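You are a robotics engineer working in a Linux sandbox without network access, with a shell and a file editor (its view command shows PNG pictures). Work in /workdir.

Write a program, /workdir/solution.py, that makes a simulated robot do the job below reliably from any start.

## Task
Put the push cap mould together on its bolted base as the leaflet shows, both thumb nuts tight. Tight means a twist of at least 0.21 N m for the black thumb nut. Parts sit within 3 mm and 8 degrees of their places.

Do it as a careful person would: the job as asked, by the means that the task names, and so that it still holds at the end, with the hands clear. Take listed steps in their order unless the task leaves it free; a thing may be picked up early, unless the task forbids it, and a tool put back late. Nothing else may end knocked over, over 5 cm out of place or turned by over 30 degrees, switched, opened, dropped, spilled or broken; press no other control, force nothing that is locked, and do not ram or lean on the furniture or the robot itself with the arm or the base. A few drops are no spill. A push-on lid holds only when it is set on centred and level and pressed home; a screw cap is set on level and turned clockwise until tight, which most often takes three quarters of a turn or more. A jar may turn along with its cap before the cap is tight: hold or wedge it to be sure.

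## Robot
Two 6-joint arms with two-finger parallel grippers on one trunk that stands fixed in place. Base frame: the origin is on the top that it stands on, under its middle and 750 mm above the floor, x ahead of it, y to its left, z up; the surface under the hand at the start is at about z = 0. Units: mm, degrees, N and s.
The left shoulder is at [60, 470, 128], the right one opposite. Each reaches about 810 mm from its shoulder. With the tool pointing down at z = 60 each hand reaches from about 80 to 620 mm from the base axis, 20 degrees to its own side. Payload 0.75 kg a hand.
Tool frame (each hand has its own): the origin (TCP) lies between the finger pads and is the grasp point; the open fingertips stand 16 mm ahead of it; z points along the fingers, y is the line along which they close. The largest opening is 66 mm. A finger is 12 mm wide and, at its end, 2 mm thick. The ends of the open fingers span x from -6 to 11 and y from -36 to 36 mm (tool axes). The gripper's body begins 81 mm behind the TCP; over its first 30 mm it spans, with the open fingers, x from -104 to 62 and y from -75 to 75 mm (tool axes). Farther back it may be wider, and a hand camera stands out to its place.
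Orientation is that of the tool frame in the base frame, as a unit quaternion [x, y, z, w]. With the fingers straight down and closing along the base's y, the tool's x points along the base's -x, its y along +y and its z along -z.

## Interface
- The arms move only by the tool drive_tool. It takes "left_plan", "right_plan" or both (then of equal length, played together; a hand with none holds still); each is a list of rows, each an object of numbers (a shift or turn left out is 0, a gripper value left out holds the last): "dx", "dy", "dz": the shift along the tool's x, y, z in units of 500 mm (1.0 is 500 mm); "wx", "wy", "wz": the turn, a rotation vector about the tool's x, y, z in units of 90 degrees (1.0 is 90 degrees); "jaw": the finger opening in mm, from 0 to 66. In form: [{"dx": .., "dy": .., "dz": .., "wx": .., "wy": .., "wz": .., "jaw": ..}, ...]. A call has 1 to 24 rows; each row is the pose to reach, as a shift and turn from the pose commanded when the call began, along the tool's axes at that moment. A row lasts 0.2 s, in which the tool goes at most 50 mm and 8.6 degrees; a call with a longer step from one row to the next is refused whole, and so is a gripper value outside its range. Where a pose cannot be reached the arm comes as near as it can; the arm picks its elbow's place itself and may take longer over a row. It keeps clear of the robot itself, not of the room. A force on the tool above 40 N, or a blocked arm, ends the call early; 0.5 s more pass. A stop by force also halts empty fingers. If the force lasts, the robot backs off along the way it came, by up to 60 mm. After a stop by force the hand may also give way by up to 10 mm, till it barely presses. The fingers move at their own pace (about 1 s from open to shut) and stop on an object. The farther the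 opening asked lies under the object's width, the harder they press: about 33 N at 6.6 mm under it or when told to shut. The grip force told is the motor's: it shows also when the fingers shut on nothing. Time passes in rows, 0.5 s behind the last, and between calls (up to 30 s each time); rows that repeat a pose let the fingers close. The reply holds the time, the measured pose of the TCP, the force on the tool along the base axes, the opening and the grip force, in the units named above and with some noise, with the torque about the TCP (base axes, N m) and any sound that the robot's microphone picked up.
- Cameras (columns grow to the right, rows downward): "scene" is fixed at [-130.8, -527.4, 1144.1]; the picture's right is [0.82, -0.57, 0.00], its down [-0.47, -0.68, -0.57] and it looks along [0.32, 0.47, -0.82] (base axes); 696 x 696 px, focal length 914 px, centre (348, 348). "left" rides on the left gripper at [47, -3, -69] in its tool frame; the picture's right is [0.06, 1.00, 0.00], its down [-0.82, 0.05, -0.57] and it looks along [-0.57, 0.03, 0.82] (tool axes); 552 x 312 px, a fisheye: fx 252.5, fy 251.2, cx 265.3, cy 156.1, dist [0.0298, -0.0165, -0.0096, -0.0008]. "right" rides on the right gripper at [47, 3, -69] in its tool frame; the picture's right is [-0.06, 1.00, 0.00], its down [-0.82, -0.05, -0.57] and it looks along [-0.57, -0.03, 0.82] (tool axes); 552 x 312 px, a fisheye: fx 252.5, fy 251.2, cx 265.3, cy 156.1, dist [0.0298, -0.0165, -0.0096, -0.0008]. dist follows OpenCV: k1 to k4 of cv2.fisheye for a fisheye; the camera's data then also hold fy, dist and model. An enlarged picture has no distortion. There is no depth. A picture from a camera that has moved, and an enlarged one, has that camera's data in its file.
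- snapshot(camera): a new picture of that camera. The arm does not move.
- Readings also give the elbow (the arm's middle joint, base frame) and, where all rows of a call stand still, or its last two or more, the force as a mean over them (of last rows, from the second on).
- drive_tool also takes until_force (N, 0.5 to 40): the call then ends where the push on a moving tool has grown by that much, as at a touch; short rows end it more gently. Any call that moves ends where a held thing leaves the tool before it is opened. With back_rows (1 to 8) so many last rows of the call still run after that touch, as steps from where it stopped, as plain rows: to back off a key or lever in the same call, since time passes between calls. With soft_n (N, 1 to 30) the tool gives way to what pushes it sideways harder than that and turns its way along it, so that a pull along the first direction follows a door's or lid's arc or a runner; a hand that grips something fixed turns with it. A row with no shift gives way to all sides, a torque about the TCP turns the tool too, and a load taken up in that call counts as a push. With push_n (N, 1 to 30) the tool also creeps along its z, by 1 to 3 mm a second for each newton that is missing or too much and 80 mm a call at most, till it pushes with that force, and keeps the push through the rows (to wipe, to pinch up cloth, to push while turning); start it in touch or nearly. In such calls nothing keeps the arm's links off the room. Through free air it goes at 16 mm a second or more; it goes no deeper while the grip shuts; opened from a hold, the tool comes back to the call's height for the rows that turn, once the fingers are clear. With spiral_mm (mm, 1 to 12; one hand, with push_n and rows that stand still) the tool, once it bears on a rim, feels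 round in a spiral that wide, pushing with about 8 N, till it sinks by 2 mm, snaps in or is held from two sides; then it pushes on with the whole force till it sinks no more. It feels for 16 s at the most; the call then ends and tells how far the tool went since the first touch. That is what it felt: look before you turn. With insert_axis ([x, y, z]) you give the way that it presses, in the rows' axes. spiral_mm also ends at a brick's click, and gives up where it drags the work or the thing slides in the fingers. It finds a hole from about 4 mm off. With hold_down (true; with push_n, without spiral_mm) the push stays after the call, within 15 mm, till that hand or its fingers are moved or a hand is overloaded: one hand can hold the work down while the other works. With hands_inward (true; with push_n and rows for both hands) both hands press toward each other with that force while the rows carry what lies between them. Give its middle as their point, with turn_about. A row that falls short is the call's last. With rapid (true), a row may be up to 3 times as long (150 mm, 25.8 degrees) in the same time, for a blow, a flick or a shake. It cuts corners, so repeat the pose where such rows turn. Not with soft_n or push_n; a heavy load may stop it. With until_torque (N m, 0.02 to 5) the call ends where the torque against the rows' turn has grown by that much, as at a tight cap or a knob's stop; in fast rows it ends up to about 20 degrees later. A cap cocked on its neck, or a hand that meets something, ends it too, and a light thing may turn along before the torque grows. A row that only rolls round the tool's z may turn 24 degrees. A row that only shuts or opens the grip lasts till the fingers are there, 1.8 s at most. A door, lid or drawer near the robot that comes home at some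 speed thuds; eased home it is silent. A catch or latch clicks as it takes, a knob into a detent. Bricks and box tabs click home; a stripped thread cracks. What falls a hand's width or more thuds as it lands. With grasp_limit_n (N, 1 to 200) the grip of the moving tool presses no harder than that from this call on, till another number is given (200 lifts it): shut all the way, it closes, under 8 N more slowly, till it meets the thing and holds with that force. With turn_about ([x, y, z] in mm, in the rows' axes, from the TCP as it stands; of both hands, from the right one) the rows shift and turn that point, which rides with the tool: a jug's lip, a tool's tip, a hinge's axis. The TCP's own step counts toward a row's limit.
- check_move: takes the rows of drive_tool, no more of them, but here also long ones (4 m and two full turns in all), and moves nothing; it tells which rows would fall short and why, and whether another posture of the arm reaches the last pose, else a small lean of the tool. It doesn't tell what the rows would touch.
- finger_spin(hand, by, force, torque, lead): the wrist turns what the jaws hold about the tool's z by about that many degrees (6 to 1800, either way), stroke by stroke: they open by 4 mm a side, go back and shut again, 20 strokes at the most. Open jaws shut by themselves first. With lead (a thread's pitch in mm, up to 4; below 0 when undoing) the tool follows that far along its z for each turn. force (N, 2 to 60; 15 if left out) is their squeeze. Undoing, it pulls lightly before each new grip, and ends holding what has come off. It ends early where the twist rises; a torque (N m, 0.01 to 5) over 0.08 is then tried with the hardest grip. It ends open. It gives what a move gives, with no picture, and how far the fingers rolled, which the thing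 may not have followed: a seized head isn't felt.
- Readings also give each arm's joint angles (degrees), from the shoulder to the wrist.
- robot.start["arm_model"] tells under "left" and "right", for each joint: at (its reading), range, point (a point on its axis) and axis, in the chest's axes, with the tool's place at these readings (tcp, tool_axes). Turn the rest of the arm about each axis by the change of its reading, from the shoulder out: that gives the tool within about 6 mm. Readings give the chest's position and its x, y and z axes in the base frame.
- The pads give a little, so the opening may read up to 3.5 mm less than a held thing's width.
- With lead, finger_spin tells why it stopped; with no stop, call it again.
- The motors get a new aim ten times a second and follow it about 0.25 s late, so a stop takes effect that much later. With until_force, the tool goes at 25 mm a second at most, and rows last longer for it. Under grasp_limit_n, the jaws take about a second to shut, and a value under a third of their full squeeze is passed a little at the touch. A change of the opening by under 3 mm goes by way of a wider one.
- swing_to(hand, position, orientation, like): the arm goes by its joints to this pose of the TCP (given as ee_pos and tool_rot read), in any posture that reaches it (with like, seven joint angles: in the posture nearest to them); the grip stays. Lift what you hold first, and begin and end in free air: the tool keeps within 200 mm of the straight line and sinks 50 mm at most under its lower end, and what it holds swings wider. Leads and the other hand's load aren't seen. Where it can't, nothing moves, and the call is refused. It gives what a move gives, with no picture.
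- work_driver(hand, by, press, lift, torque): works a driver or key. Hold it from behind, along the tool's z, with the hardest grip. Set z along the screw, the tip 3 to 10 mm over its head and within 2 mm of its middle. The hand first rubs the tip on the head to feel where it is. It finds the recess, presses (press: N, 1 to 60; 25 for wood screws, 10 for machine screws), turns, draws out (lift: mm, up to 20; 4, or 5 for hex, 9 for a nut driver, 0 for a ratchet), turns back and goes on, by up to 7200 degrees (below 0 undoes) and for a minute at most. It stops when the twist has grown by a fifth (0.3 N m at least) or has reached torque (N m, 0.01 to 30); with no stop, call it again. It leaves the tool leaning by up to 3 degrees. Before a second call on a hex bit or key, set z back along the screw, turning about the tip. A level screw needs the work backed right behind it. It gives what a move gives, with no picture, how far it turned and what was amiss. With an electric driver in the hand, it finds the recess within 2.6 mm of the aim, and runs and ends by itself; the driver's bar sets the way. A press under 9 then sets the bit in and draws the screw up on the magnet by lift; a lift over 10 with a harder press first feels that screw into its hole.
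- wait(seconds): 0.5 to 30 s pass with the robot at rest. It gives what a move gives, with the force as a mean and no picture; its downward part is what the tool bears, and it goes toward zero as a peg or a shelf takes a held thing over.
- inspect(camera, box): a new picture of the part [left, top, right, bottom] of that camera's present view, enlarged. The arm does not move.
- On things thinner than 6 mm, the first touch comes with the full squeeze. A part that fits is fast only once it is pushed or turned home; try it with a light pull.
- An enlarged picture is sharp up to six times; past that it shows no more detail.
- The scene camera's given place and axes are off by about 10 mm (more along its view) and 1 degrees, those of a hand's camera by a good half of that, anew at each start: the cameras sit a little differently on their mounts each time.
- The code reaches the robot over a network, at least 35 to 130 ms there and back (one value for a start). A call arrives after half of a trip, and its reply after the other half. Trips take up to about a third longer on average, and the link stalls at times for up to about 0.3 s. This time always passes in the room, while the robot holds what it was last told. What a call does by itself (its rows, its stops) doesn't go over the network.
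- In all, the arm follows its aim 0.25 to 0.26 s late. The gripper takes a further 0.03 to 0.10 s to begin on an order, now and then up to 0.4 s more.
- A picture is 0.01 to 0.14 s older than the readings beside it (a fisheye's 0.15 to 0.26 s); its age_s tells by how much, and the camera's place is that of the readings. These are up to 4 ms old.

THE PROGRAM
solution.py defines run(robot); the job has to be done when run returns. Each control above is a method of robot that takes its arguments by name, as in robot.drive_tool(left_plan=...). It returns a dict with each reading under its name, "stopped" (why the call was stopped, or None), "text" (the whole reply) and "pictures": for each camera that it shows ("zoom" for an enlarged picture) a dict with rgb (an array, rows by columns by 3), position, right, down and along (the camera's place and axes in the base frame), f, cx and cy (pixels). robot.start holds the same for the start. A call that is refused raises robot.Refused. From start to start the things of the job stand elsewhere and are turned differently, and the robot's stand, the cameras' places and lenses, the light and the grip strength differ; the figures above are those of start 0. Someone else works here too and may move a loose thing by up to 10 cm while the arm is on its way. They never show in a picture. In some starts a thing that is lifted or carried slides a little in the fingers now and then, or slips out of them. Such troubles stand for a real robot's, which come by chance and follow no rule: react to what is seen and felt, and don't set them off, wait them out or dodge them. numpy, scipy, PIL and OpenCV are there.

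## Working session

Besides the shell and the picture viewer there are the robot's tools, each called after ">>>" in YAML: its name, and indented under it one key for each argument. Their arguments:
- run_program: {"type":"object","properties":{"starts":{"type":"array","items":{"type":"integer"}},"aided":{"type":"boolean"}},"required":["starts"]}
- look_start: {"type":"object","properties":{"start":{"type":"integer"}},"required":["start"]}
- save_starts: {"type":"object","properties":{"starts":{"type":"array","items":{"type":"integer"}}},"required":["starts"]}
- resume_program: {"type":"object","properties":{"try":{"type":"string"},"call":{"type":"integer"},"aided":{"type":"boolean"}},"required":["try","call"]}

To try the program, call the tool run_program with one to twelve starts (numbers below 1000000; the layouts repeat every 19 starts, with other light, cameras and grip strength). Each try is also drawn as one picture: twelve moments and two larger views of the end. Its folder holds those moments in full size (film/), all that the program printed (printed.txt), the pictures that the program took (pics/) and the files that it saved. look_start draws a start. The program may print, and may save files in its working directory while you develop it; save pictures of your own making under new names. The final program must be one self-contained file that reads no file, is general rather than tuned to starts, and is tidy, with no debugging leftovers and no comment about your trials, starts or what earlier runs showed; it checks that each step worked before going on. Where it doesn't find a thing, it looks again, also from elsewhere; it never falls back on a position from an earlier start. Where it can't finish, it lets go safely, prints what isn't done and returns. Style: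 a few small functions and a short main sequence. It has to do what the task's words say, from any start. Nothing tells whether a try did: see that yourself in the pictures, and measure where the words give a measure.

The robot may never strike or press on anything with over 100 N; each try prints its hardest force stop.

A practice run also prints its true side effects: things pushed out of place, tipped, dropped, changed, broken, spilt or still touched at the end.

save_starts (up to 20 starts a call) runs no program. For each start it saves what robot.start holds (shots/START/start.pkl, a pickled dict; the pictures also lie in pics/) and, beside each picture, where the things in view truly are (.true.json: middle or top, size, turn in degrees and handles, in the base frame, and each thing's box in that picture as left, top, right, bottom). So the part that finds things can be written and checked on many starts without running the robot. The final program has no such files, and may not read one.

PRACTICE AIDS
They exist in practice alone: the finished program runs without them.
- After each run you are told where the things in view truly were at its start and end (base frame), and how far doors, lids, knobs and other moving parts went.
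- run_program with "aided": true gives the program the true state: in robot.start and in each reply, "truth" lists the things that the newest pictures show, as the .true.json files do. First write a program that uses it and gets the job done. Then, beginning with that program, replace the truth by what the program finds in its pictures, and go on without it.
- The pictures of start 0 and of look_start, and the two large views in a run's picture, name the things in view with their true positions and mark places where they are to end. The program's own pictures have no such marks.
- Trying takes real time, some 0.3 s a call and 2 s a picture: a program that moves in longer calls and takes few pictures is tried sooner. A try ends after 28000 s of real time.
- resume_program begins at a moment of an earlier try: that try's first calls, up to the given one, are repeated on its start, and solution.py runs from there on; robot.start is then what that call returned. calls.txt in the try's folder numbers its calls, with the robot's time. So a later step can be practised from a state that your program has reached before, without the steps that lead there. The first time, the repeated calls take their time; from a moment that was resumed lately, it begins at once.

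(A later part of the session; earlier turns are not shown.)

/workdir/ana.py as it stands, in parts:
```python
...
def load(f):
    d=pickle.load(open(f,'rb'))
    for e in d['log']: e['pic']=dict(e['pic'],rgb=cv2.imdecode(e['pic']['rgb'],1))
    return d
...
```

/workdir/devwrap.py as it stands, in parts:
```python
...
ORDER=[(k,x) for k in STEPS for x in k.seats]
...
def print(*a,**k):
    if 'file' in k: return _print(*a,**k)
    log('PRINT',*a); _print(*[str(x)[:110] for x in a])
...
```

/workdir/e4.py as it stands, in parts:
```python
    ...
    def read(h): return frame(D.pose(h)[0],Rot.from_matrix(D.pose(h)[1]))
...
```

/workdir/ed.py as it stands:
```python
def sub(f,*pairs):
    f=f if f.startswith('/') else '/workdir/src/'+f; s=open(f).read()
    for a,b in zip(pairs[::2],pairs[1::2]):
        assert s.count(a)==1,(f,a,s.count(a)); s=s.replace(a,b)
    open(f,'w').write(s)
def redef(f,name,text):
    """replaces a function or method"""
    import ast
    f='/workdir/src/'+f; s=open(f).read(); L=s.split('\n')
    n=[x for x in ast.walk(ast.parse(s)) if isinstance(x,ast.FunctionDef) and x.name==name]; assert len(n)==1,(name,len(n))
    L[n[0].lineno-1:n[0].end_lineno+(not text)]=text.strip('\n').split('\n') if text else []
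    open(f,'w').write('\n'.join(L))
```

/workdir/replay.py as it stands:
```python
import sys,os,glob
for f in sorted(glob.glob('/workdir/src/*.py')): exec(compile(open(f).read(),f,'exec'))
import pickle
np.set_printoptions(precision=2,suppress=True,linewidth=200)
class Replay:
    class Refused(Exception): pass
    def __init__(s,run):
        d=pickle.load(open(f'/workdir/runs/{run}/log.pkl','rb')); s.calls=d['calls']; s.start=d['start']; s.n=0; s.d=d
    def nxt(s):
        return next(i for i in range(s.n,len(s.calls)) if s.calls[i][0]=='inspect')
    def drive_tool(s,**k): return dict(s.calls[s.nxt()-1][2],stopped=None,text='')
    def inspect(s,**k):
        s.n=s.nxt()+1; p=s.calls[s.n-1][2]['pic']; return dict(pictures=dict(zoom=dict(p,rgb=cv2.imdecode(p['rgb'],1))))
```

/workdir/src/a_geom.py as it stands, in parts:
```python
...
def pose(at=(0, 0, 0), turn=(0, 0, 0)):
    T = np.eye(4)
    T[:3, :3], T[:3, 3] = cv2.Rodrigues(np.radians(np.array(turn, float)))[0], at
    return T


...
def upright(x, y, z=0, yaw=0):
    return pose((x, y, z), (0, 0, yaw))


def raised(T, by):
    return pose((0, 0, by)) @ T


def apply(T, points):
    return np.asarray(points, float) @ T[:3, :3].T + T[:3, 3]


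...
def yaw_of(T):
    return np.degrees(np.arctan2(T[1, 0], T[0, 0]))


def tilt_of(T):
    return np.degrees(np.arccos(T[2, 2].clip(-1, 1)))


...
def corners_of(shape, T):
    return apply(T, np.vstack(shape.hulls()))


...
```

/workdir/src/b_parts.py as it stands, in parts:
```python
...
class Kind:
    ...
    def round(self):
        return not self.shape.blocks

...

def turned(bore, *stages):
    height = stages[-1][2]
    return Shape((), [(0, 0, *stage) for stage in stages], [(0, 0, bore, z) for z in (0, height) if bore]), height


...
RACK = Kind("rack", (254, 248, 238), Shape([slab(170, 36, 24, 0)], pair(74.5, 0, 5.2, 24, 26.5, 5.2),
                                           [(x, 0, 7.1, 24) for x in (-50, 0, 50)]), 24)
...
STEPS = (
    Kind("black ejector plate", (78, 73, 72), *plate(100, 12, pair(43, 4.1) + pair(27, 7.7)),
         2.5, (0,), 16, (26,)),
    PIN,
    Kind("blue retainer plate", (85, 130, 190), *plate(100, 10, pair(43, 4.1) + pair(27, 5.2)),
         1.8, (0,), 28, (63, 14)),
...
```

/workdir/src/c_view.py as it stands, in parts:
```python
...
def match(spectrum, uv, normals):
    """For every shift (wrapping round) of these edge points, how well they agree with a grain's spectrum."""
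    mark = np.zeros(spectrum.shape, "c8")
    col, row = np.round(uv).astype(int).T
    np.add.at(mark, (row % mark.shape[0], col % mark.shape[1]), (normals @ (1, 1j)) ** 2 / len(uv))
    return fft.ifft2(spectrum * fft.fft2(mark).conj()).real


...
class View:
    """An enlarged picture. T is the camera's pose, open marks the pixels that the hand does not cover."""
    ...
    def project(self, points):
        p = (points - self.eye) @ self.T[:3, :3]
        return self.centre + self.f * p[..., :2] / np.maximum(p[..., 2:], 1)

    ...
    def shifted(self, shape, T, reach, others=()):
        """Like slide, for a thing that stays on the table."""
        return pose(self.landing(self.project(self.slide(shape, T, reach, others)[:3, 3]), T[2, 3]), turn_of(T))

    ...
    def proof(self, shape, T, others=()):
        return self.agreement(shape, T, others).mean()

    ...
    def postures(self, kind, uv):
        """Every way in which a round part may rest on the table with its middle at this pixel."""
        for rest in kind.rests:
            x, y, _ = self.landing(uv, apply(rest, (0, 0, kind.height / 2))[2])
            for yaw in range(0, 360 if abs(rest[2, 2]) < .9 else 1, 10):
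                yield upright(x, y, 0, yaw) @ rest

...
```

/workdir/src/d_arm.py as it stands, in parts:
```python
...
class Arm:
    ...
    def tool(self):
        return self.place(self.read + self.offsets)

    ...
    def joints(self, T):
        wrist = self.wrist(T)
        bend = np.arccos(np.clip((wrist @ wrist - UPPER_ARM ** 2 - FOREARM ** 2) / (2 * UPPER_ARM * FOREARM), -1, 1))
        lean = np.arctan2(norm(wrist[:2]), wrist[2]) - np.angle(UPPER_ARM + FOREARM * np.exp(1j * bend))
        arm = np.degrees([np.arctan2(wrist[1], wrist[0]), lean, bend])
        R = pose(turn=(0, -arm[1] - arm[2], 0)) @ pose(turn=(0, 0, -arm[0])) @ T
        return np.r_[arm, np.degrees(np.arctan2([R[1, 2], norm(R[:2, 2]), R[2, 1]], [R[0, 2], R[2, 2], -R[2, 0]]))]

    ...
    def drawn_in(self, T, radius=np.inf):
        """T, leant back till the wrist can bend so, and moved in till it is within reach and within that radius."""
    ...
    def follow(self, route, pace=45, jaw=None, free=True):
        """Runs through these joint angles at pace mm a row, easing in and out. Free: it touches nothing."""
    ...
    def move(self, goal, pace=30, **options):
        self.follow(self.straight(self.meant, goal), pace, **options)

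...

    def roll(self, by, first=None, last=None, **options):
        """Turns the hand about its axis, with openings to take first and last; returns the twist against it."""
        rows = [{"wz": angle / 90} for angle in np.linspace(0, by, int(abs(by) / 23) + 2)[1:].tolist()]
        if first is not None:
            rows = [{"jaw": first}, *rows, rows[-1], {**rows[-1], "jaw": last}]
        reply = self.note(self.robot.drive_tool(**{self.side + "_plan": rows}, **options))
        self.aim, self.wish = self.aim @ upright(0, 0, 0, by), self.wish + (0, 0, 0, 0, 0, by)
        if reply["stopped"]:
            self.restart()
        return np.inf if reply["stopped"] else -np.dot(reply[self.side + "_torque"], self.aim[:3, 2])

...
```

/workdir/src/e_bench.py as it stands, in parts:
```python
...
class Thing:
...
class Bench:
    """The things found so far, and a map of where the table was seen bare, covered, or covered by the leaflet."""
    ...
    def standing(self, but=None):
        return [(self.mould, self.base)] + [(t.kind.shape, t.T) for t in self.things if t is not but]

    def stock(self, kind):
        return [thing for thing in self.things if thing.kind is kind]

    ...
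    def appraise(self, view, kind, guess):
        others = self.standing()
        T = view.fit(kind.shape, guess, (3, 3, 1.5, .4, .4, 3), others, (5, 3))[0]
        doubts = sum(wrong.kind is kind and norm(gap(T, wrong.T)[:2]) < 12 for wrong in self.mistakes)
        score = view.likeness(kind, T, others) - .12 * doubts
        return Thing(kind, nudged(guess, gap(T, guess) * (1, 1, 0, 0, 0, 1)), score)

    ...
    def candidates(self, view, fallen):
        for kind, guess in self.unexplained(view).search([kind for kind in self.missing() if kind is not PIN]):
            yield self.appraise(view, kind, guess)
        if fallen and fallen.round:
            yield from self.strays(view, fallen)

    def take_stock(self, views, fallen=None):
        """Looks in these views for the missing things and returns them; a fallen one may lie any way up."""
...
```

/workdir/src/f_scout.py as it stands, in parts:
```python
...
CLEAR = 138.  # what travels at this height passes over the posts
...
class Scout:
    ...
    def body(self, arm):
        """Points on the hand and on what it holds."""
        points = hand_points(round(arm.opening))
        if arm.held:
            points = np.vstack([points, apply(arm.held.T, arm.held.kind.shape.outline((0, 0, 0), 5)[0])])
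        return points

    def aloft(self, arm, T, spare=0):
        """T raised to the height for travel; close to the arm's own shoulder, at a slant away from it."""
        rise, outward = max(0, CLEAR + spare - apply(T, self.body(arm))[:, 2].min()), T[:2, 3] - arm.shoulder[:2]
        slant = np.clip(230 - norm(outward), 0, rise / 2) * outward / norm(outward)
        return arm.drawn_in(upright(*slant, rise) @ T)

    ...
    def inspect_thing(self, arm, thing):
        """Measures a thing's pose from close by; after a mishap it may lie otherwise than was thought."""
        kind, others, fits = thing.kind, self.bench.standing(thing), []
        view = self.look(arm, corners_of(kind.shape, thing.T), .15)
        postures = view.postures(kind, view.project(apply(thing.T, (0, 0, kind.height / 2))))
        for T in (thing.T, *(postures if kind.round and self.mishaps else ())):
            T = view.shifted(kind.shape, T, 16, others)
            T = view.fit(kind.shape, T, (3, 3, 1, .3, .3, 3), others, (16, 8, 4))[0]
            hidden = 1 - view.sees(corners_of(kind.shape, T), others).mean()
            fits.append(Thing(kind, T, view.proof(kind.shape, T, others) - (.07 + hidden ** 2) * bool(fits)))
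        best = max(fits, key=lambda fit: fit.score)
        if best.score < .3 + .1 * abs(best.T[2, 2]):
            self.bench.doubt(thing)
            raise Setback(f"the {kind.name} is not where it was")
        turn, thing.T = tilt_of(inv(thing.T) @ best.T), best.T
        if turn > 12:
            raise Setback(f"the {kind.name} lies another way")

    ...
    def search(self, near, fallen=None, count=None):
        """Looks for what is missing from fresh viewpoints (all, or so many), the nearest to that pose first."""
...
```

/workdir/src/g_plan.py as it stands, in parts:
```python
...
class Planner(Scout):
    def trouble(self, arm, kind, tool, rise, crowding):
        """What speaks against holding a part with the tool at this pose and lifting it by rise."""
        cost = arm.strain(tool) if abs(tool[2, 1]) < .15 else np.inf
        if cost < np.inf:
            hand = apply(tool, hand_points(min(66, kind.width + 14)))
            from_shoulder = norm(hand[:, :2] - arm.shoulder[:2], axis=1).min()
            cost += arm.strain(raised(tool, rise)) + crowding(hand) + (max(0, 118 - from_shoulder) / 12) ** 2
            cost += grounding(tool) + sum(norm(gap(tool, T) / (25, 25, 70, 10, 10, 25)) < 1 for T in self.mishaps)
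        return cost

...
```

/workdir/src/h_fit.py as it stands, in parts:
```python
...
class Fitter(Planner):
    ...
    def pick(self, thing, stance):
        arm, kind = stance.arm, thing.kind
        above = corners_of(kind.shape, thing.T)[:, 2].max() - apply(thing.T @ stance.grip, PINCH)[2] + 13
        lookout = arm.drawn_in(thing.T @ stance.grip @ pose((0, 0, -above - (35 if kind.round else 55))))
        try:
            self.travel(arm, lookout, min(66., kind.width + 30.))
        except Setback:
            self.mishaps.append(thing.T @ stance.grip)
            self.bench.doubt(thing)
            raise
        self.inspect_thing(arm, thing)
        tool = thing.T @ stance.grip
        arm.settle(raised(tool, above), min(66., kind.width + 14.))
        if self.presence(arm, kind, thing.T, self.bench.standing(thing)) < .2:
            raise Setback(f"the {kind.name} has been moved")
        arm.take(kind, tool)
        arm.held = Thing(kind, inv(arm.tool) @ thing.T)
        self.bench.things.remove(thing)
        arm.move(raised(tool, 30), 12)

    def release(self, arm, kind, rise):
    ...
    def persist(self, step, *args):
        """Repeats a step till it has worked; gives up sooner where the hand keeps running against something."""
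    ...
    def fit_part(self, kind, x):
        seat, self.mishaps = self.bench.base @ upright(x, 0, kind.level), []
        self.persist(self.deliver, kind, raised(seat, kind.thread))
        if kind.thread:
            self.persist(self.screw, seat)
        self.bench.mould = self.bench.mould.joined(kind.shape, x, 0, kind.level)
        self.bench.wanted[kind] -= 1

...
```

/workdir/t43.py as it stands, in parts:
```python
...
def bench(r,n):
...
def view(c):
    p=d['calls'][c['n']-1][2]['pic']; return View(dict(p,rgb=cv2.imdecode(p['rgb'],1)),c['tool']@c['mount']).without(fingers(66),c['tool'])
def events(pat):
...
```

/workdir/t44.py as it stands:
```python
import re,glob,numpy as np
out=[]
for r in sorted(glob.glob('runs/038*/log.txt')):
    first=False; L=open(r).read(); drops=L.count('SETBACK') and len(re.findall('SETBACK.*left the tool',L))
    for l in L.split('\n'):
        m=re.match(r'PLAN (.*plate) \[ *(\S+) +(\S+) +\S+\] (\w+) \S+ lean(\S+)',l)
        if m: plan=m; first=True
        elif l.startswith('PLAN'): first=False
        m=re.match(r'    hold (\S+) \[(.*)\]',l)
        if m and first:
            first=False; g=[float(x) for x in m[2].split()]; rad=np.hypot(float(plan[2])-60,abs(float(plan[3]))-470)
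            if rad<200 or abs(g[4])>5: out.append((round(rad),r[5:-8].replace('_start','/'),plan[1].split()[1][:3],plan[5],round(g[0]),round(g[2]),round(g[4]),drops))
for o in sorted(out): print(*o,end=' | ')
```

>>> resume_program:
  try: "038_start144"
  call: 77
  aided: true

```text
start 144: the program ran to its end; ended at 164 s after 20 calls; force stops 0; side effects: mo ejector is still touched; picture: runs/039_start144/film.png
truly, at the start (base frame, mm): black ejector plate middle [205.0, 507.0, 6.0], turned 159.0 degrees; blue retainer plate middle [341.0, 312.0, 5.0], turned 91.0 degrees; silver core plate middle [399.0, 478.0, 8.0], turned -90.0 degrees; gold cavity plate middle [465.0, 116.0, 10.0], turned -82.0 degrees; ejector pin middle [480.0, -100.0, 39.0], turned -90.0 degrees; red buffer middle [99.0, 301.0, 11.0], turned -174.0 degrees; grey spacer middle [348.0, -45.0, 22.0], turned 122.0 degrees; copper core middle [292.0, -269.0, 11.0], turned -95.0 degrees; brass guide bush middle [395.0, 46.0, 13.0], turned -66.0 degrees; ejector pin middle [480.0, -150.0, 39.0], turned -90.0 degrees; red buffer middle [233.0, 349.0, 11.0], turned -157.0 degrees; grey spacer middle [630.0, -185.0, 22.0], turned -125.0 degrees; copper core middle [210.0, -73.0, 11.0], turned 148.0 degrees; brass guide bush middle [190.0, 70.0, 13.0], turned 35.0 degrees; steel sprue bush middle [154.0, -178.0, 16.0], turned -23.0 degrees; black thumb nut middle [358.0, -185.0, 8.0], turned -178.0 degrees
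truly, at the end (base frame, mm): black ejector plate middle [205.0, 506.0, 142.0], turned 154.0 degrees; blue retainer plate middle [341.0, 312.0, 5.0], turned 91.0 degrees; silver core plate middle [399.0, 478.0, 8.0], turned -90.0 degrees; gold cavity plate middle [465.0, 116.0, 10.0], turned -82.0 degrees; ejector pin middle [480.0, -100.0, 39.0], turned -90.0 degrees; red buffer middle [99.0, 301.0, 11.0], turned -174.0 degrees; grey spacer middle [348.0, -45.0, 22.0], turned 122.0 degrees; copper core middle [292.0, -269.0, 11.0], turned -95.0 degrees; brass guide bush middle [395.0, 46.0, 13.0], turned -66.0 degrees; ejector pin middle [480.0, -150.0, 39.0], turned -90.0 degrees; red buffer middle [233.0, 349.0, 11.0], turned -157.0 degrees; grey spacer middle [630.0, -185.0, 22.0], turned -125.0 degrees; copper core middle [210.0, -73.0, 11.0], turned 148.0 degrees; steel sprue bush middle [154.0, -178.0, 16.0], turned -23.0 degrees; black thumb nut middle [358.0, -185.0, 8.0], turned -178.0 degrees; black thumb nut middle [390.0, 190.0, 8.0], turned -166.0 degrees
r150 z6 t0 F1 | r146 z15 t0 F-12 | r146 z23 t0 F-11 | r146 z29 t0 F-14 | r149 z36 t11 F-18 | r150 z48 t28 F-18 | r149 z56 t43 F-18 | r149 z75 t60 F-10 | r148 z103 t60 F-12 | r149 z142 t60 F-11
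```

```bash
cd /workdir && python3 - <<'E'
from ed import *
redef('f_scout.py','aloft','''
    def aloft(self, arm, T, spare=0):
        return arm.drawn_in(raised(T, max(0, CLEAR + spare - apply(T, self.body(arm))[:, 2].min())))
''')
sub('d_arm.py','''    def roll(self, by''','''    def lift(self, tool):
        """Lifts the held part off the table; close to the shoulder, where it would catch, draws it away first."""
        outward = tool[:2, 3] - self.shoulder[:2]
        near = norm(corners_of(self.held.kind.shape, tool @ self.held.T)[:, :2] - self.shoulder[:2], axis=1).min()
        away = upright(*max(0, 142 - near) * outward / norm(outward)) @ tool
        self.follow([self.joints(T) for T in (raised(tool, 6), raised(away, 10), raised(away, 30))], 12)

    def roll(self, by''')
sub('h_fit.py','        arm.move(raised(tool, 30), 12)\n','        arm.lift(tool)\n','self.bench.standing(thing)) < .2:','self.bench.standing(thing)) < .3:')
sub('g_plan.py','118 - from_shoulder','124 - from_shoulder')
E
cat > x6.py <<'E'
# first parts only
@guarded
def run(robot):
    f=Fitter(robot); f.persist(f.survey)
    for p in ORDER[:4 if min(norm(t.T[:2,3]-(60,470)) for t in f.bench.stock(STEPS[2]))<170 else 1]: f.fit_part(*p)
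    f.persist(f.withdraw)
E
./build.sh; python3 tidy.py | head -3; tail -5 dry.py; python3 dry.py 0 11 12 14 2>&1 | cut -c1-400; ./build.sh x6.py
```

```text
ok 1423
long []
unused {'run', '__init__', '_'}
longest [(20, 'follow'), (22, 'deliver'), (22, 'search'), (25, 'measure_hold')]
            if any(t.kind is k for t in b.things): f.fit_part(k,x)
            else: b.mould=b.mould.joined(k.shape,x,0,k.level)
        except Defeat as e: print('DEFEAT',e)
    f.persist(f.withdraw)
    print('calls',P.n,'t',round(P.last['time_s']),'cpu',round(_time.process_time()))

S 0 pla l6 0.1 ; pin r-12 0.2 ; pin r-28 1.3 ; pla l6 2.2 ; buf l0 0.0 ; buf l0 0.0 ; spa r0 0.0 ; spa l0 0.0 ; pla l0 0.0 ; cor r-12 0.2 ; cor r0 0.1 >; cor l0 0.0 ; pla l-12 0.3 ; bus r0 0.0 ; bus r-12 0.3 >; bus l0 0.0 ; bus r-12 0.2 ; nut r0 0.0 ; calls 492 t 689 cpu 22

S 11 pla l20 0.9 >; pla l6 0.1 ; pin r-12 0.2 >; pin l-12 0.2 ; pin r-36 2.1 ; pla l6 0.2 ; buf l6 0.1 ; buf l0 0.0 ; spa r-20 1.4 ; spa l-12 0.3 ; pla l0 0.4 ; cor r-20 0.7 ; cor l-12 0.2 ; pla l0 0.1 ; bus l0 0.0 ; bus l0 0.0 ; bus r0 0.0 >; bus l0 0.0 ; nut r-12 0.2 ; calls 513 t 736 cpu 43

S 12 pla l20 0.7 >; pla l6 0.1 ; pin r-12 0.2 ; pin r-28 1.3 ; pla l6 0.2 ; buf l0 0.0 ; buf l0 0.0 ; spa r0 0.0 ; spa r0 0.0 >; spa l0 0.0 ; pla l0 0.1 ; cor r-12 0.2 ; cor r-20 0.7 ; pla l-12 1.2 ; bus r0 0.0 ; bus l0 0.0 ; bus r-12 0.2 ; nut r0 0.0 ; calls 493 t 695 cpu 61

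S 14 pla l6 0.1 ; pin r-12 0.2 ; pin r-28 1.3 ; pla l6 0.1 ; buf l0 0.0 ; buf l20 0.7 ; spa r0 0.0 ; spa r0 0.0 >; spa l0 0.0 ; pla l0 0.2 ; cor r-12 0.2 ; cor r-20 0.6 ; pla l0 0.0 ; bus r0 0.0 ; bus r0 0.0 >; bus l0 0.0 ; bus r-12 0.2 ; nut r0 0.0 ; calls 490 t 684 cpu 82
ok 1559
```

>>> run_program:
  starts: [133,144,126]
  aided: true

```text
start 133: the program ran to its end; ended at 421 s after 256 calls; force stops 0; side effects: none; picture: runs/040_start133/film.png
truly, at the start (base frame, mm): black ejector plate middle [232.0, 248.0, 6.0], turned 88.0 degrees; blue retainer plate middle [215.0, 447.0, 5.0], turned -29.0 degrees; silver core plate middle [465.0, 365.0, 8.0], turned 11.0 degrees; gold cavity plate middle [475.0, 76.0, 10.0], turned 108.0 degrees; ejector pin middle [480.0, -150.0, 39.0], turned -90.0 degrees; red buffer middle [202.0, 118.0, 11.0], turned -169.0 degrees; grey spacer middle [383.0, 165.0, 22.0], turned -23.0 degrees; copper core middle [377.0, -30.0, 11.0], turned -19.0 degrees; brass guide bush middle [424.0, -114.0, 13.0], turned -163.0 degrees; ejector pin middle [480.0, -200.0, 39.0], turned -90.0 degrees; red buffer middle [229.0, 363.0, 11.0], turned 156.0 degrees; grey spacer middle [156.0, -82.0, 22.0], turned 69.0 degrees; copper core middle [369.0, -95.0, 11.0], turned 90.0 degrees; brass guide bush middle [484.0, -56.0, 13.0], turned -13.0 degrees; steel sprue bush middle [153.0, -138.0, 16.0], turned -110.0 degrees; black thumb nut middle [188.0, 54.0, 8.0], turned -147.0 degrees
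truly, at the end (base frame, mm): black ejector plate middle [304.0, 50.0, 22.0], turned 90.0 degrees; blue retainer plate middle [305.0, 50.0, 33.0], turned -90.0 degrees; silver core plate middle [465.0, 365.0, 8.0], turned 11.0 degrees; gold cavity plate middle [475.0, 76.0, 10.0], turned 108.0 degrees; ejector pin middle [305.0, 77.0, 57.0], turned -61.0 degrees; red buffer middle [202.0, 118.0, 11.0], turned -169.0 degrees; grey spacer middle [383.0, 165.0, 22.0], turned -23.0 degrees; copper core middle [377.0, -30.0, 11.0], turned -19.0 degrees; brass guide bush middle [424.0, -114.0, 13.0], turned -163.0 degrees; ejector pin middle [305.0, 23.0, 57.0], turned -46.0 degrees; red buffer middle [229.0, 363.0, 11.0], turned 156.0 degrees; grey spacer middle [156.0, -82.0, 22.0], turned 69.0 degrees; copper core middle [369.0, -95.0, 11.0], turned 90.0 degrees; brass guide bush middle [484.0, -56.0, 13.0], turned -13.0 degrees; steel sprue bush middle [153.0, -138.0, 16.0], turned -110.0 degrees; black thumb nut middle [188.0, 54.0, 8.0], turned -147.0 degrees

start 144: the program ran to its end; ended at 204 s after 113 calls; force stops 0; side effects: none; picture: runs/040_start144/film.png
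truly, at the start (base frame, mm): black ejector plate middle [205.0, 507.0, 6.0], turned 159.0 degrees; blue retainer plate middle [341.0, 312.0, 5.0], turned 91.0 degrees; silver core plate middle [399.0, 478.0, 8.0], turned -90.0 degrees; gold cavity plate middle [465.0, 116.0, 10.0], turned -82.0 degrees; ejector pin middle [480.0, -100.0, 39.0], turned -90.0 degrees; red buffer middle [99.0, 301.0, 11.0], turned -174.0 degrees; grey spacer middle [348.0, -45.0, 22.0], turned 122.0 degrees; copper core middle [292.0, -269.0, 11.0], turned -95.0 degrees; brass guide bush middle [395.0, 46.0, 13.0], turned -66.0 degrees; ejector pin middle [480.0, -150.0, 39.0], turned -90.0 degrees; red buffer middle [233.0, 349.0, 11.0], turned -157.0 degrees; grey spacer middle [630.0, -185.0, 22.0], turned -125.0 degrees; copper core middle [210.0, -73.0, 11.0], turned 148.0 degrees; brass guide bush middle [190.0, 70.0, 13.0], turned 35.0 degrees; steel sprue bush middle [154.0, -178.0, 16.0], turned -23.0 degrees; black thumb nut middle [358.0, -185.0, 8.0], turned -178.0 degrees
truly, at the end (base frame, mm): black ejector plate middle [305.0, 100.0, 22.0], turned 90.0 degrees; blue retainer plate middle [341.0, 312.0, 5.0], turned 91.0 degrees; silver core plate middle [399.0, 478.0, 8.0], turned -90.0 degrees; gold cavity plate middle [465.0, 116.0, 10.0], turned -82.0 degrees; ejector pin middle [480.0, -100.0, 39.0], turned -90.0 degrees; red buffer middle [99.0, 301.0, 11.0], turned -174.0 degrees; grey spacer middle [348.0, -45.0, 22.0], turned 122.0 degrees; copper core middle [292.0, -269.0, 11.0], turned -95.0 degrees; brass guide bush middle [395.0, 46.0, 13.0], turned -66.0 degrees; ejector pin middle [480.0, -150.0, 39.0], turned -90.0 degrees; red buffer middle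 [233.0, 349.0, 11.0], turned -157.0 degrees; grey spacer middle [630.0, -185.0, 22.0], turned -125.0 degrees; copper core middle [210.0, -73.0, 11.0], turned 148.0 degrees; brass guide bush middle [190.0, 70.0, 13.0], turned 35.0 degrees; steel sprue bush middle [154.0, -178.0, 16.0], turned -23.0 degrees; black thumb nut middle [358.0, -185.0, 8.0], turned -178.0 degrees

start 126: the program ran to its end; ended at 217 s after 123 calls; force stops 0; side effects: none; picture: runs/040_start126/film.png
truly, at the start (base frame, mm): black ejector plate middle [108.0, 324.0, 6.0], turned -115.0 degrees; blue retainer plate middle [396.0, 240.0, 5.0], turned -160.0 degrees; silver core plate middle [458.0, 421.0, 8.0], turned -149.0 degrees; gold cavity plate middle [456.0, 13.0, 10.0], turned -86.0 degrees; ejector pin middle [480.0, -150.0, 39.0], turned -90.0 degrees; red buffer middle [419.0, 123.0, 11.0], turned 15.0 degrees; grey spacer middle [430.0, -276.0, 22.0], turned 165.0 degrees; copper core middle [272.0, -292.0, 11.0], turned 99.0 degrees; brass guide bush middle [523.0, -340.0, 13.0], turned -21.0 degrees; ejector pin middle [480.0, -200.0, 39.0], turned -90.0 degrees; red buffer middle [390.0, 319.0, 11.0], turned -69.0 degrees; grey spacer middle [338.0, -149.0, 22.0], turned -103.0 degrees; copper core middle [252.0, -195.0, 11.0], turned 159.0 degrees; brass guide bush middle [151.0, -55.0, 13.0], turned 17.0 degrees; steel sprue bush middle [390.0, -377.0, 16.0], turned -120.0 degrees; black thumb nut middle [310.0, -226.0, 8.0], turned -153.0 degrees
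truly, at the end (base frame, mm): black ejector plate middle [305.0, 50.0, 22.0], turned -90.0 degrees; blue retainer plate middle [396.0, 240.0, 5.0], turned -160.0 degrees; silver core plate middle [458.0, 421.0, 8.0], turned -149.0 degrees; gold cavity plate middle [456.0, 13.0, 10.0], turned -86.0 degrees; ejector pin middle [480.0, -150.0, 39.0], turned -90.0 degrees; red buffer middle [419.0, 123.0, 11.0], turned 15.0 degrees; grey spacer middle [430.0, -276.0, 22.0], turned 165.0 degrees; copper core middle [272.0, -292.0, 11.0], turned 99.0 degrees; brass guide bush middle [523.0, -340.0, 13.0], turned -21.0 degrees; ejector pin middle [480.0, -200.0, 39.0], turned -90.0 degrees; red buffer middle [390.0, 319.0, 11.0], turned -69.0 degrees; grey spacer middle [338.0, -149.0, 22.0], turned -103.0 degrees; copper core middle [252.0, -195.0, 11.0], turned 159.0 degrees; brass guide bush middle [151.0, -55.0, 13.0], turned 17.0 degrees; steel sprue bush middle [390.0, -377.0, 16.0], turned -120.0 degrees; black thumb nut middle [310.0, -226.0, 8.0], turned -153.0 degrees
```

```bash
cd /workdir && sed -i "s/038\*/040*/" t44.py; python3 t44.py; echo; grep -h SETBACK runs/040_*/log.txt | cut -c1-100; cat > t46.py <<'E'
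# hidden contacts: free moves that ended far from their goal or with a large force; big changes of hold
import re,glob,sys,collections,numpy as np
big=[];T=collections.Counter()
for r in sorted(glob.glob('runs/'+sys.argv[1]+'/log.txt')):
    part=''; L=open(r).read(); slips='left the tool' in L
    for l in L.split('\n'):
        if l.startswith('PART'): part=' '.join(l.split()[1:3])
        m=re.match(r'  #(\d+) t\d+ (.) p(\d+) \[(.*?)\] err \[(.*?)\] F \[(.*)\] o',l)
        if m:
            e=np.array(m[5].split(),float); f=np.array(eval(m[6]))
            if int(m[3])>=12 and np.linalg.norm(e[:3])>9 or np.linalg.norm(f)>27: big.append(f'{r[14:-8]}#{m[1]} {part[:9]} p{m[3]} e{e[:3].round().astype(int)} F{np.linalg.norm(f):.0f}')
        if 'TEXT' in l: T[re.sub(r'[-\d.]+','',l.split('TEXT')[1])[:70]]+=1
print(len(big),re.sub(' +',' ','; '.join(big[:25])));print(T.most_common(8))
E
python3 t46.py '03[78]_*'
```

```text
144 040/144 eje 28 -1 1 1 0 | 152 040/133 ret 20 0 0 -1 2 | 155 040/126 eje 20 0 0 0 0 | 336 040/133 ret 6 2 -2 -9 2 | 
SETBACK #81 part 1 stopped in row 8 (left hand): the held thing left the tool; the commanded pose is
SETBACK #187 part 4 stopped in row 12 (left hand): the held thing left the tool; the commanded pose 
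SETBACK #197 part 4 the blue retainer plate is not where it was
SETBACK #212 part 4 the blue retainer plate has slid too far in the fingers
41 114#423 gold cavi p12 e[ -2 2 -12] F13; 114#523 steel spr p45 e[ 0 -1 11] F1; 114#525 steel spr p15 e[ -1 0 -10] F17; 115#77 black eje p12 e[ 0 4 -9] F11; 115#396 gold cavi p12 e[ -2 2 -12] F10; 115#621 black thu p45 e[7 1 7] F9; 116#420 gold cavi p45 e[ 0 3 10] F3; 117#338 silver co p15 e[8 6 3] F5; 117#417 gold cavi p12 e[ -3 4 -10] F10; 118#390 gold cavi p12 e[-2 1 -9] F11; 120#390 gold cavi p12 e[ -2 -2 -10] F10; 120#497 steel spr p45 e[ 1 0 10] F13; 120#499 steel spr p15 e[ 0 1 -10] F8; 121#506 black thu p12 e[-3 2 -9] F6; 122#420 gold cavi p12 e[ 0 1 -10] F12; 122#599 black thu p45 e[4 6 6] F5; 122#616 black thu p45 e[9 0 4] F9; 123#369 gold cavi p12 e[ -2 4 -10] F11; 124#93 black eje p12 e[-3 0 -9] F12; 124#143 ejector p p45 e[-6 3 6] F4; 124#412 gold cavi p12 e[ -2 2 -10] F10; 124#596 black thu p45 e[10 1 4] F8; 125#405 gold cavi p12 e[ -2 1 -10] F10; 125#489 steel spr p45 e[2 0 9] F3; 126#132 ejector p p45 e[-5 4 7] F4
[(' stopped in row  (left hand): the torque grew by the amount asked; the', 25), (' stopped in row  (right hand): the torque grew by the amount asked; th', 19), (' stopped in row  (left hand): the held thing left the tool; the comman', 2), (' heard: thud stopped in row  (left hand): the held thing left the tool', 1), (' stopped in row  (right hand): the held thing left the tool; the comma', 1), (' left hand out of reach, approached as far as the arm can: row  (row :', 1), (' heard: thud stopped in row  (right hand): the held thing left the too', 1)]
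```

```bash
cd /workdir && grep -c SETBACK runs/040_*/log.txt | tr '\n' ' '; for n in 81 187; do grep -h -B7 -A0 "SETBACK #$n " runs/040_*/log.txt | grep -v TEXT | sed 's/ err \[[^]]*\]//' | tr -s ' ' | cut -c1-110; done; sed -n '/SETBACK #187/,/SETBACK #212/p' runs/040_start133/log.txt | grep -E "look|STOCK|close|PLAN|hold|PRES" | tr -s ' ' | cut -c1-130
```

```text
runs/040_start126/log.txt:0 runs/040_start133/log.txt:4 runs/040_start144/log.txt:0  #76 t141 l p7 [228.3 243.9 22.1] F [-0.5, -0.9, 4.6] o 66.2
 #77 t143 l p7 [229.1 245.5 20.6] F [0.1, 0.3, 2.9] o 66.2
 #78 t144 l p7 [228.3 245.9 20.5] F [2.3, -1.3, -1.4] o 66.2
 crept [0.43 0.32 0.1 ] [ 0.48 -0.05 -0.2 ]
 #79 jaws 0 -> 55.5 33.5 [227.8 245.9 20.5]
 #80 t147 l p12 [223.9 252.7 27.9] F [-0.1, -0.8, -12.4] o 55.5
SETBACK #81 part 1 stopped in row 8 (left hand): the held thing left the tool; the commanded pose is now the m
 PRESENCE table 0.76 blue retainer plate
 #183 t301 l p8 [323.2 236.8 20.2] F [1.2, -1.2, 4.7] o 66.0
 #184 t302 l p7 [324.7 236.1 19.1] F [0.5, 1.7, 2.9] o 66.0
 crept [ 0.43 -0.75 0.98] [-0.4 -0.48 -0.02]
 #185 jaws 0 -> 55.3 32.8 [324.9 236.4 19. ]
 #186 t306 l p12 [318.9 241.7 27.2] F [0.5, -0.8, -8.2] o 55.3
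SETBACK #187 part 4 stopped in row 12 (left hand): the held thing left the tool; the commanded pose is now the
 #191 look f462
STOCK 1 ['blue retainer plate'] prue bush [ 149. -133.] t0 0.67;
 #193 look f462
STOCK 1 [] ner plate [277. 215.] t0 0.51;
 #195 look f841
 close 0.45 [278.1 214. 3.8] t1 d [ 0.7 -1.2 3.8 -0.6 -0.5 -0.2]
PLAN blue retainer plate [278. 214. 4.] left c0.2 lean6 None
 #197 look f549 | blue retaine [282.0, 212.0, 13.0] y-54.0 t9
 close 0.25 [278.1 214. 3.8] t1 d [ 0. 0. 0. 0. 0. -0.]
 #201 look f462
STOCK 1 [] ner plate [277. 214.] t0 0.45;
 #203 look f829
 close 0.48 [277.7 213.7 4.3] t1 d [ 0.4 0. 4.3 -0.4 -0.4 0.4]
PLAN blue retainer plate [278. 214. 4.] left c1.2 lean6 None
 #205 look f552 | blue retaine [282.0, 212.0, 13.0] y-54.0 t9
 close 0.42 [278.2 212.7 6.2] t1 d [ 0.4 -0.9 2. -0.3 -0.4 -0.9]
 #207 look f411 | blue retaine [282.0, 212.0, 13.0] y-54.0 t9
 PRESENCE table 0.41 blue retainer plate
 #212 look f459 | blue retaine [181.0, 85.0, 149.0] y-89.0 t9
 hold 0.72 [ 1.82 -0.36 -1.64 0.8 -8.94 -0.11]
```

```bash
cd /workdir && cat > t47.py <<'E'
import re,glob,pickle,numpy as np,os
for r in sorted(glob.glob('runs/0[234]*/log.txt')):
    L=open(r).read()
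    if 'left the tool' not in L or r[5:8] in('028','029','031') or r[5:8]<'026' or not os.path.exists(r[:-3]+'pkl'): continue
    d=pickle.load(open(r[:-3]+'pkl','rb')); base=d['cases'][0]['base'][:2,3]
    for m in re.finditer(r'SETBACK #(\d+) part (\d+) stopped in row (\d+) \((\w+) hand\): the held thing left',L):
        n=int(m[1]); _,kw,e=d['calls'][n-1]; p=np.array(e[m[4]+'_ee_pos']); s=re.search(r'STOCK 1 \[\] (.*) \[ *(\S+) +(\S+)\] t(\d+)|\nPART',L[m.end():])
        print(r[14:-8],'p'+m[2],'%s/%d'%(m[3],len(kw[m[4]+'_plan'])),*(p-[*base,0]).round().astype(int),'>',*((np.array([s[2],s[3]],float)-base).round().astype(int).tolist()+['t'+s[4]] if s and s[1] else ['-']),end=' | ')
E
python3 t47.py
```

```text
12 p4 11/11 -122 33 157 > - | 12 p8 6/6 -107 -7 72 > - | 12 p17 10/17 -63 6 156 > - | 23 p9 8/15 3 273 104 > - | 34 p3 6/6 166 -203 92 > - | 35 p7 1/13 58 -276 75 > - | 35 p11 9/15 -160 -60 186 > - | 37 p4 9/13 -101 120 168 > - | 41 p11 8/10 -22 15 157 > -100 -7 t0 | 44 p15 9/11 -4 -17 178 > -50 -164 t90 | 49 p13 1/11 95 -64 68 > 95 -54 t0 | 51 p13 6/6 41 -370 65 > 48 -361 t0 | 55 p7 8/10 37 -72 188 > 129 -111 t0 | 55 p10 10/14 -2 -122 194 > -59 -193 t107 | 55 p17 9/14 -21 -71 150 > 58 -173 t0 | 62 p7 8/9 -7 -54 181 > -83 -55 t0 | 62 p12 11/15 0 5 211 > 167 43 t0 | 66 p7 8/11 -80 -126 185 > -196 -215 t90 | 70 p13 7/14 57 -307 186 > 42 -411 t0 | 70 p15 6/6 -114 -70 64 > -108 -65 t0 | 79 p12 8/19 107 73 200 > 128 90 t0 | 83 p12 8/15 101 -16 219 > 149 -35 t0 | 90 p15 1/12 56 -199 73 > 61 -200 t0 | 116 p9 11/11 -127 26 157 > -128 34 t0 | 120 p8 1/9 -77 44 74 > -83 48 t0 | 120 p16 6/6 114 -243 46 > 103 -256 t0 | 133 p16 11/11 5 -62 159 > -8 -136 t180 | 133 p17 9/10 -16 46 160 > -105 13 t0 | 133 p1 8/12 -79 141 195 > -79 200 t0 | 133 p4 12/15 -75 57 188 > -25 163 t0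 | 
```

```bash
cd /workdir && python3 - <<'E'
from ed import *
sub('f_scout.py','''        postures = view.postures(kind, view.project(apply(thing.T, (0, 0, kind.height / 2))))
        for T in (thing.T, *(postures if kind.round and self.mishaps else ())):
            T = view.shifted(kind.shape, T, 16, others)
            T = view.fit(kind.shape, T, (3, 3, 1, .3, .3, 3), others, (16, 8, 4))[0]
''','''        postures = view.postures(kind, view.project(apply(thing.T, (0, 0, kind.height / 2))))
        for T in (thing.T, *(postures if self.mishaps else ())):
            spread = (3, 3, 3, 4, 4, 3) if fits and not kind.round else (3, 3, 1, .3, .3, 3)
            T = view.fit(kind.shape, view.shifted(kind.shape, T, 16, others), spread, others, (16, 8, 4))[0]
''','view.postures(kind, view.project(apply(thing.T, (0, 0, kind.height / 2))))\n        for T in (thing.T, *(postures if self.mishaps else ())):',
'view.postures(kind, view.project(apply(thing.T, (0, 0, kind.height / 2))))\n        for T in (thing.T, *(() if not self.mishaps else postures if kind.round else propped(thing.T))):')
sub('b_parts.py','''def turned(bore''','''def propped(T):
    """The ways in which a plate at about this pose may lie with one side up on something."""
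    level = upright(*T[:2, 3], 8, yaw_of(T))
    return [level @ pose(turn=(roll, pitch, 0)) for roll in (-16, -8, 0, 8, 16) for pitch in (-9, 0, 9)]


def turned(bore''')
sub('g_plan.py','abs(tool[2, 1]) < .15 else','abs(tool[2, 1]) < (.15 if kind.round else .45) else')
E
cat > t48.py <<'E'
# close looks at plates, as after a mishap
import types
exec(open('/workdir/replay.py').read())
K={k.name:k for k in(*STEPS,RACK)}; G=[]
for r in sorted(glob.glob('runs/040_start133')+glob.glob('runs/03[78]_*')):
    d=pickle.load(open(r+'/log.pkl','rb'))
    for c in [c for c in d['cases'] if c['tag']=='close' and 'plate' in c['kind']]:
        f=Fitter.__new__(Fitter); f.bench=b=Bench(); b.base=c['base']; f.mishaps=[1]; t=Thing(K[c['kind']],c['T']); b.things=[t]
        p=d['calls'][c['n']-1][2]['pic']; v=View(dict(p,rgb=cv2.imdecode(p['rgb'],1)),c['tool']@c['mount'])
        a=types.SimpleNamespace(tool=c['tool'],opening=c['opening'],look=lambda *x:v); e=''
        try: f.inspect_thing(a,t)
        except Setback as x: e=str(x)[-12:]
        if e or norm(gap(t.T,c['T']))>2: print(r[5:],c['n'],e,apply(t.T,(0,0,5)).round(),'t%.0f %.2f'%(tilt_of(t.T),v.proof(t.kind.shape,t.T)))
        else: G.append(1)
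print(len(G))
E
python3 t48.py
```

```text
037_start116 413 where it was [482.   8.   8.] t0 0.01
037_start117 158 where it was [367. 278.   4.] t0 0.01
037_start124 79 where it was [526. 408.   5.] t1 0.01
040_start133 87  [225. 253.   5.] t5 0.81
040_start133 195  [278. 214.  12.] t10 0.84
040_start133 197  [278. 213.  13.] t10 0.77
040_start133 203  [278. 213.  12.] t10 0.83
040_start133 205  [278. 213.  13.] t9 0.78
109
```

```bash
cd /workdir && python3 - <<'E'
from ed import *
sub('f_scout.py','''        postures = view.postures(kind, view.project(apply(thing.T, (0, 0, kind.height / 2))))
        for T in (thing.T, *(() if not self.mishaps else postures if kind.round else propped(thing.T))):
''','''        middle = view.project(apply(thing.T, (0, 0, kind.height / 2)))
        postures = view.postures(kind, middle) if kind.round else propped(thing.T)
        for T in (thing.T, *(postures if self.mishaps else ())):
''')
sub('e_bench.py','''            yield self.appraise(view, kind, guess)
''','''            yield self.appraise(view, kind, guess)
            if kind is fallen and not kind.round:
                yield from (self.appraise(view, kind, view.shifted(kind.shape, T, 10)) for T in propped(guess))
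''')
E
cat > t49.py <<'E'
import sys; __name__='x'
exec(open('/workdir/t43.py').read())
for pat in('040_*','03[0237]_*'):
  for r,n,kind,at,tilt,s,b,v in events(pat):
    if kind.round: continue
    b.things=[t for t in b.things if t.kind is not kind]; print('%.2f>'%s+' '.join('%.2f t%.0f z%.0f d%.0f'%(t.score,tilt_of(t.T),t.T[2,3],norm(t.T[:2,3]-at)) for t in b.take_stock([v],kind)),end=' | ')
E
python3 t49.py; echo; ./build.sh; python3 tidy.py | head -3; python3 dry.py 3 | tail -1 | rev | cut -c1-40 | rev
```

```text
0.72>0.71 t0 z0 d1 | 0.51>0.63 t8 z8 d1 | 0.45>0.86 t9 z8 d3 | 0.80>0.80 t0 z0 d0 | 0.74>0.74 t0 z0 d1 | 0.84>0.84 t0 z0 d1 | 0.75>0.75 t0 z0 d0 | 0.71>0.71 t0 z0 d1 | 0.83>0.83 t0 z0 d0 | 0.82>0.82 t0 z0 d0 | 0.76>0.76 t0 z0 d0 | 0.81>0.81 t0 z0 d0 | 0.87>0.87 t0 z0 d0 | 0.76>0.76 t0 z0 d0 | 
ok 1432
long []
unused {'run', '_', '__init__'}
longest [(20, 'follow'), (22, 'deliver'), (22, 'search'), (25, 'measure_hold')]
bash: rev: command not found
bash: rev: command not found
```

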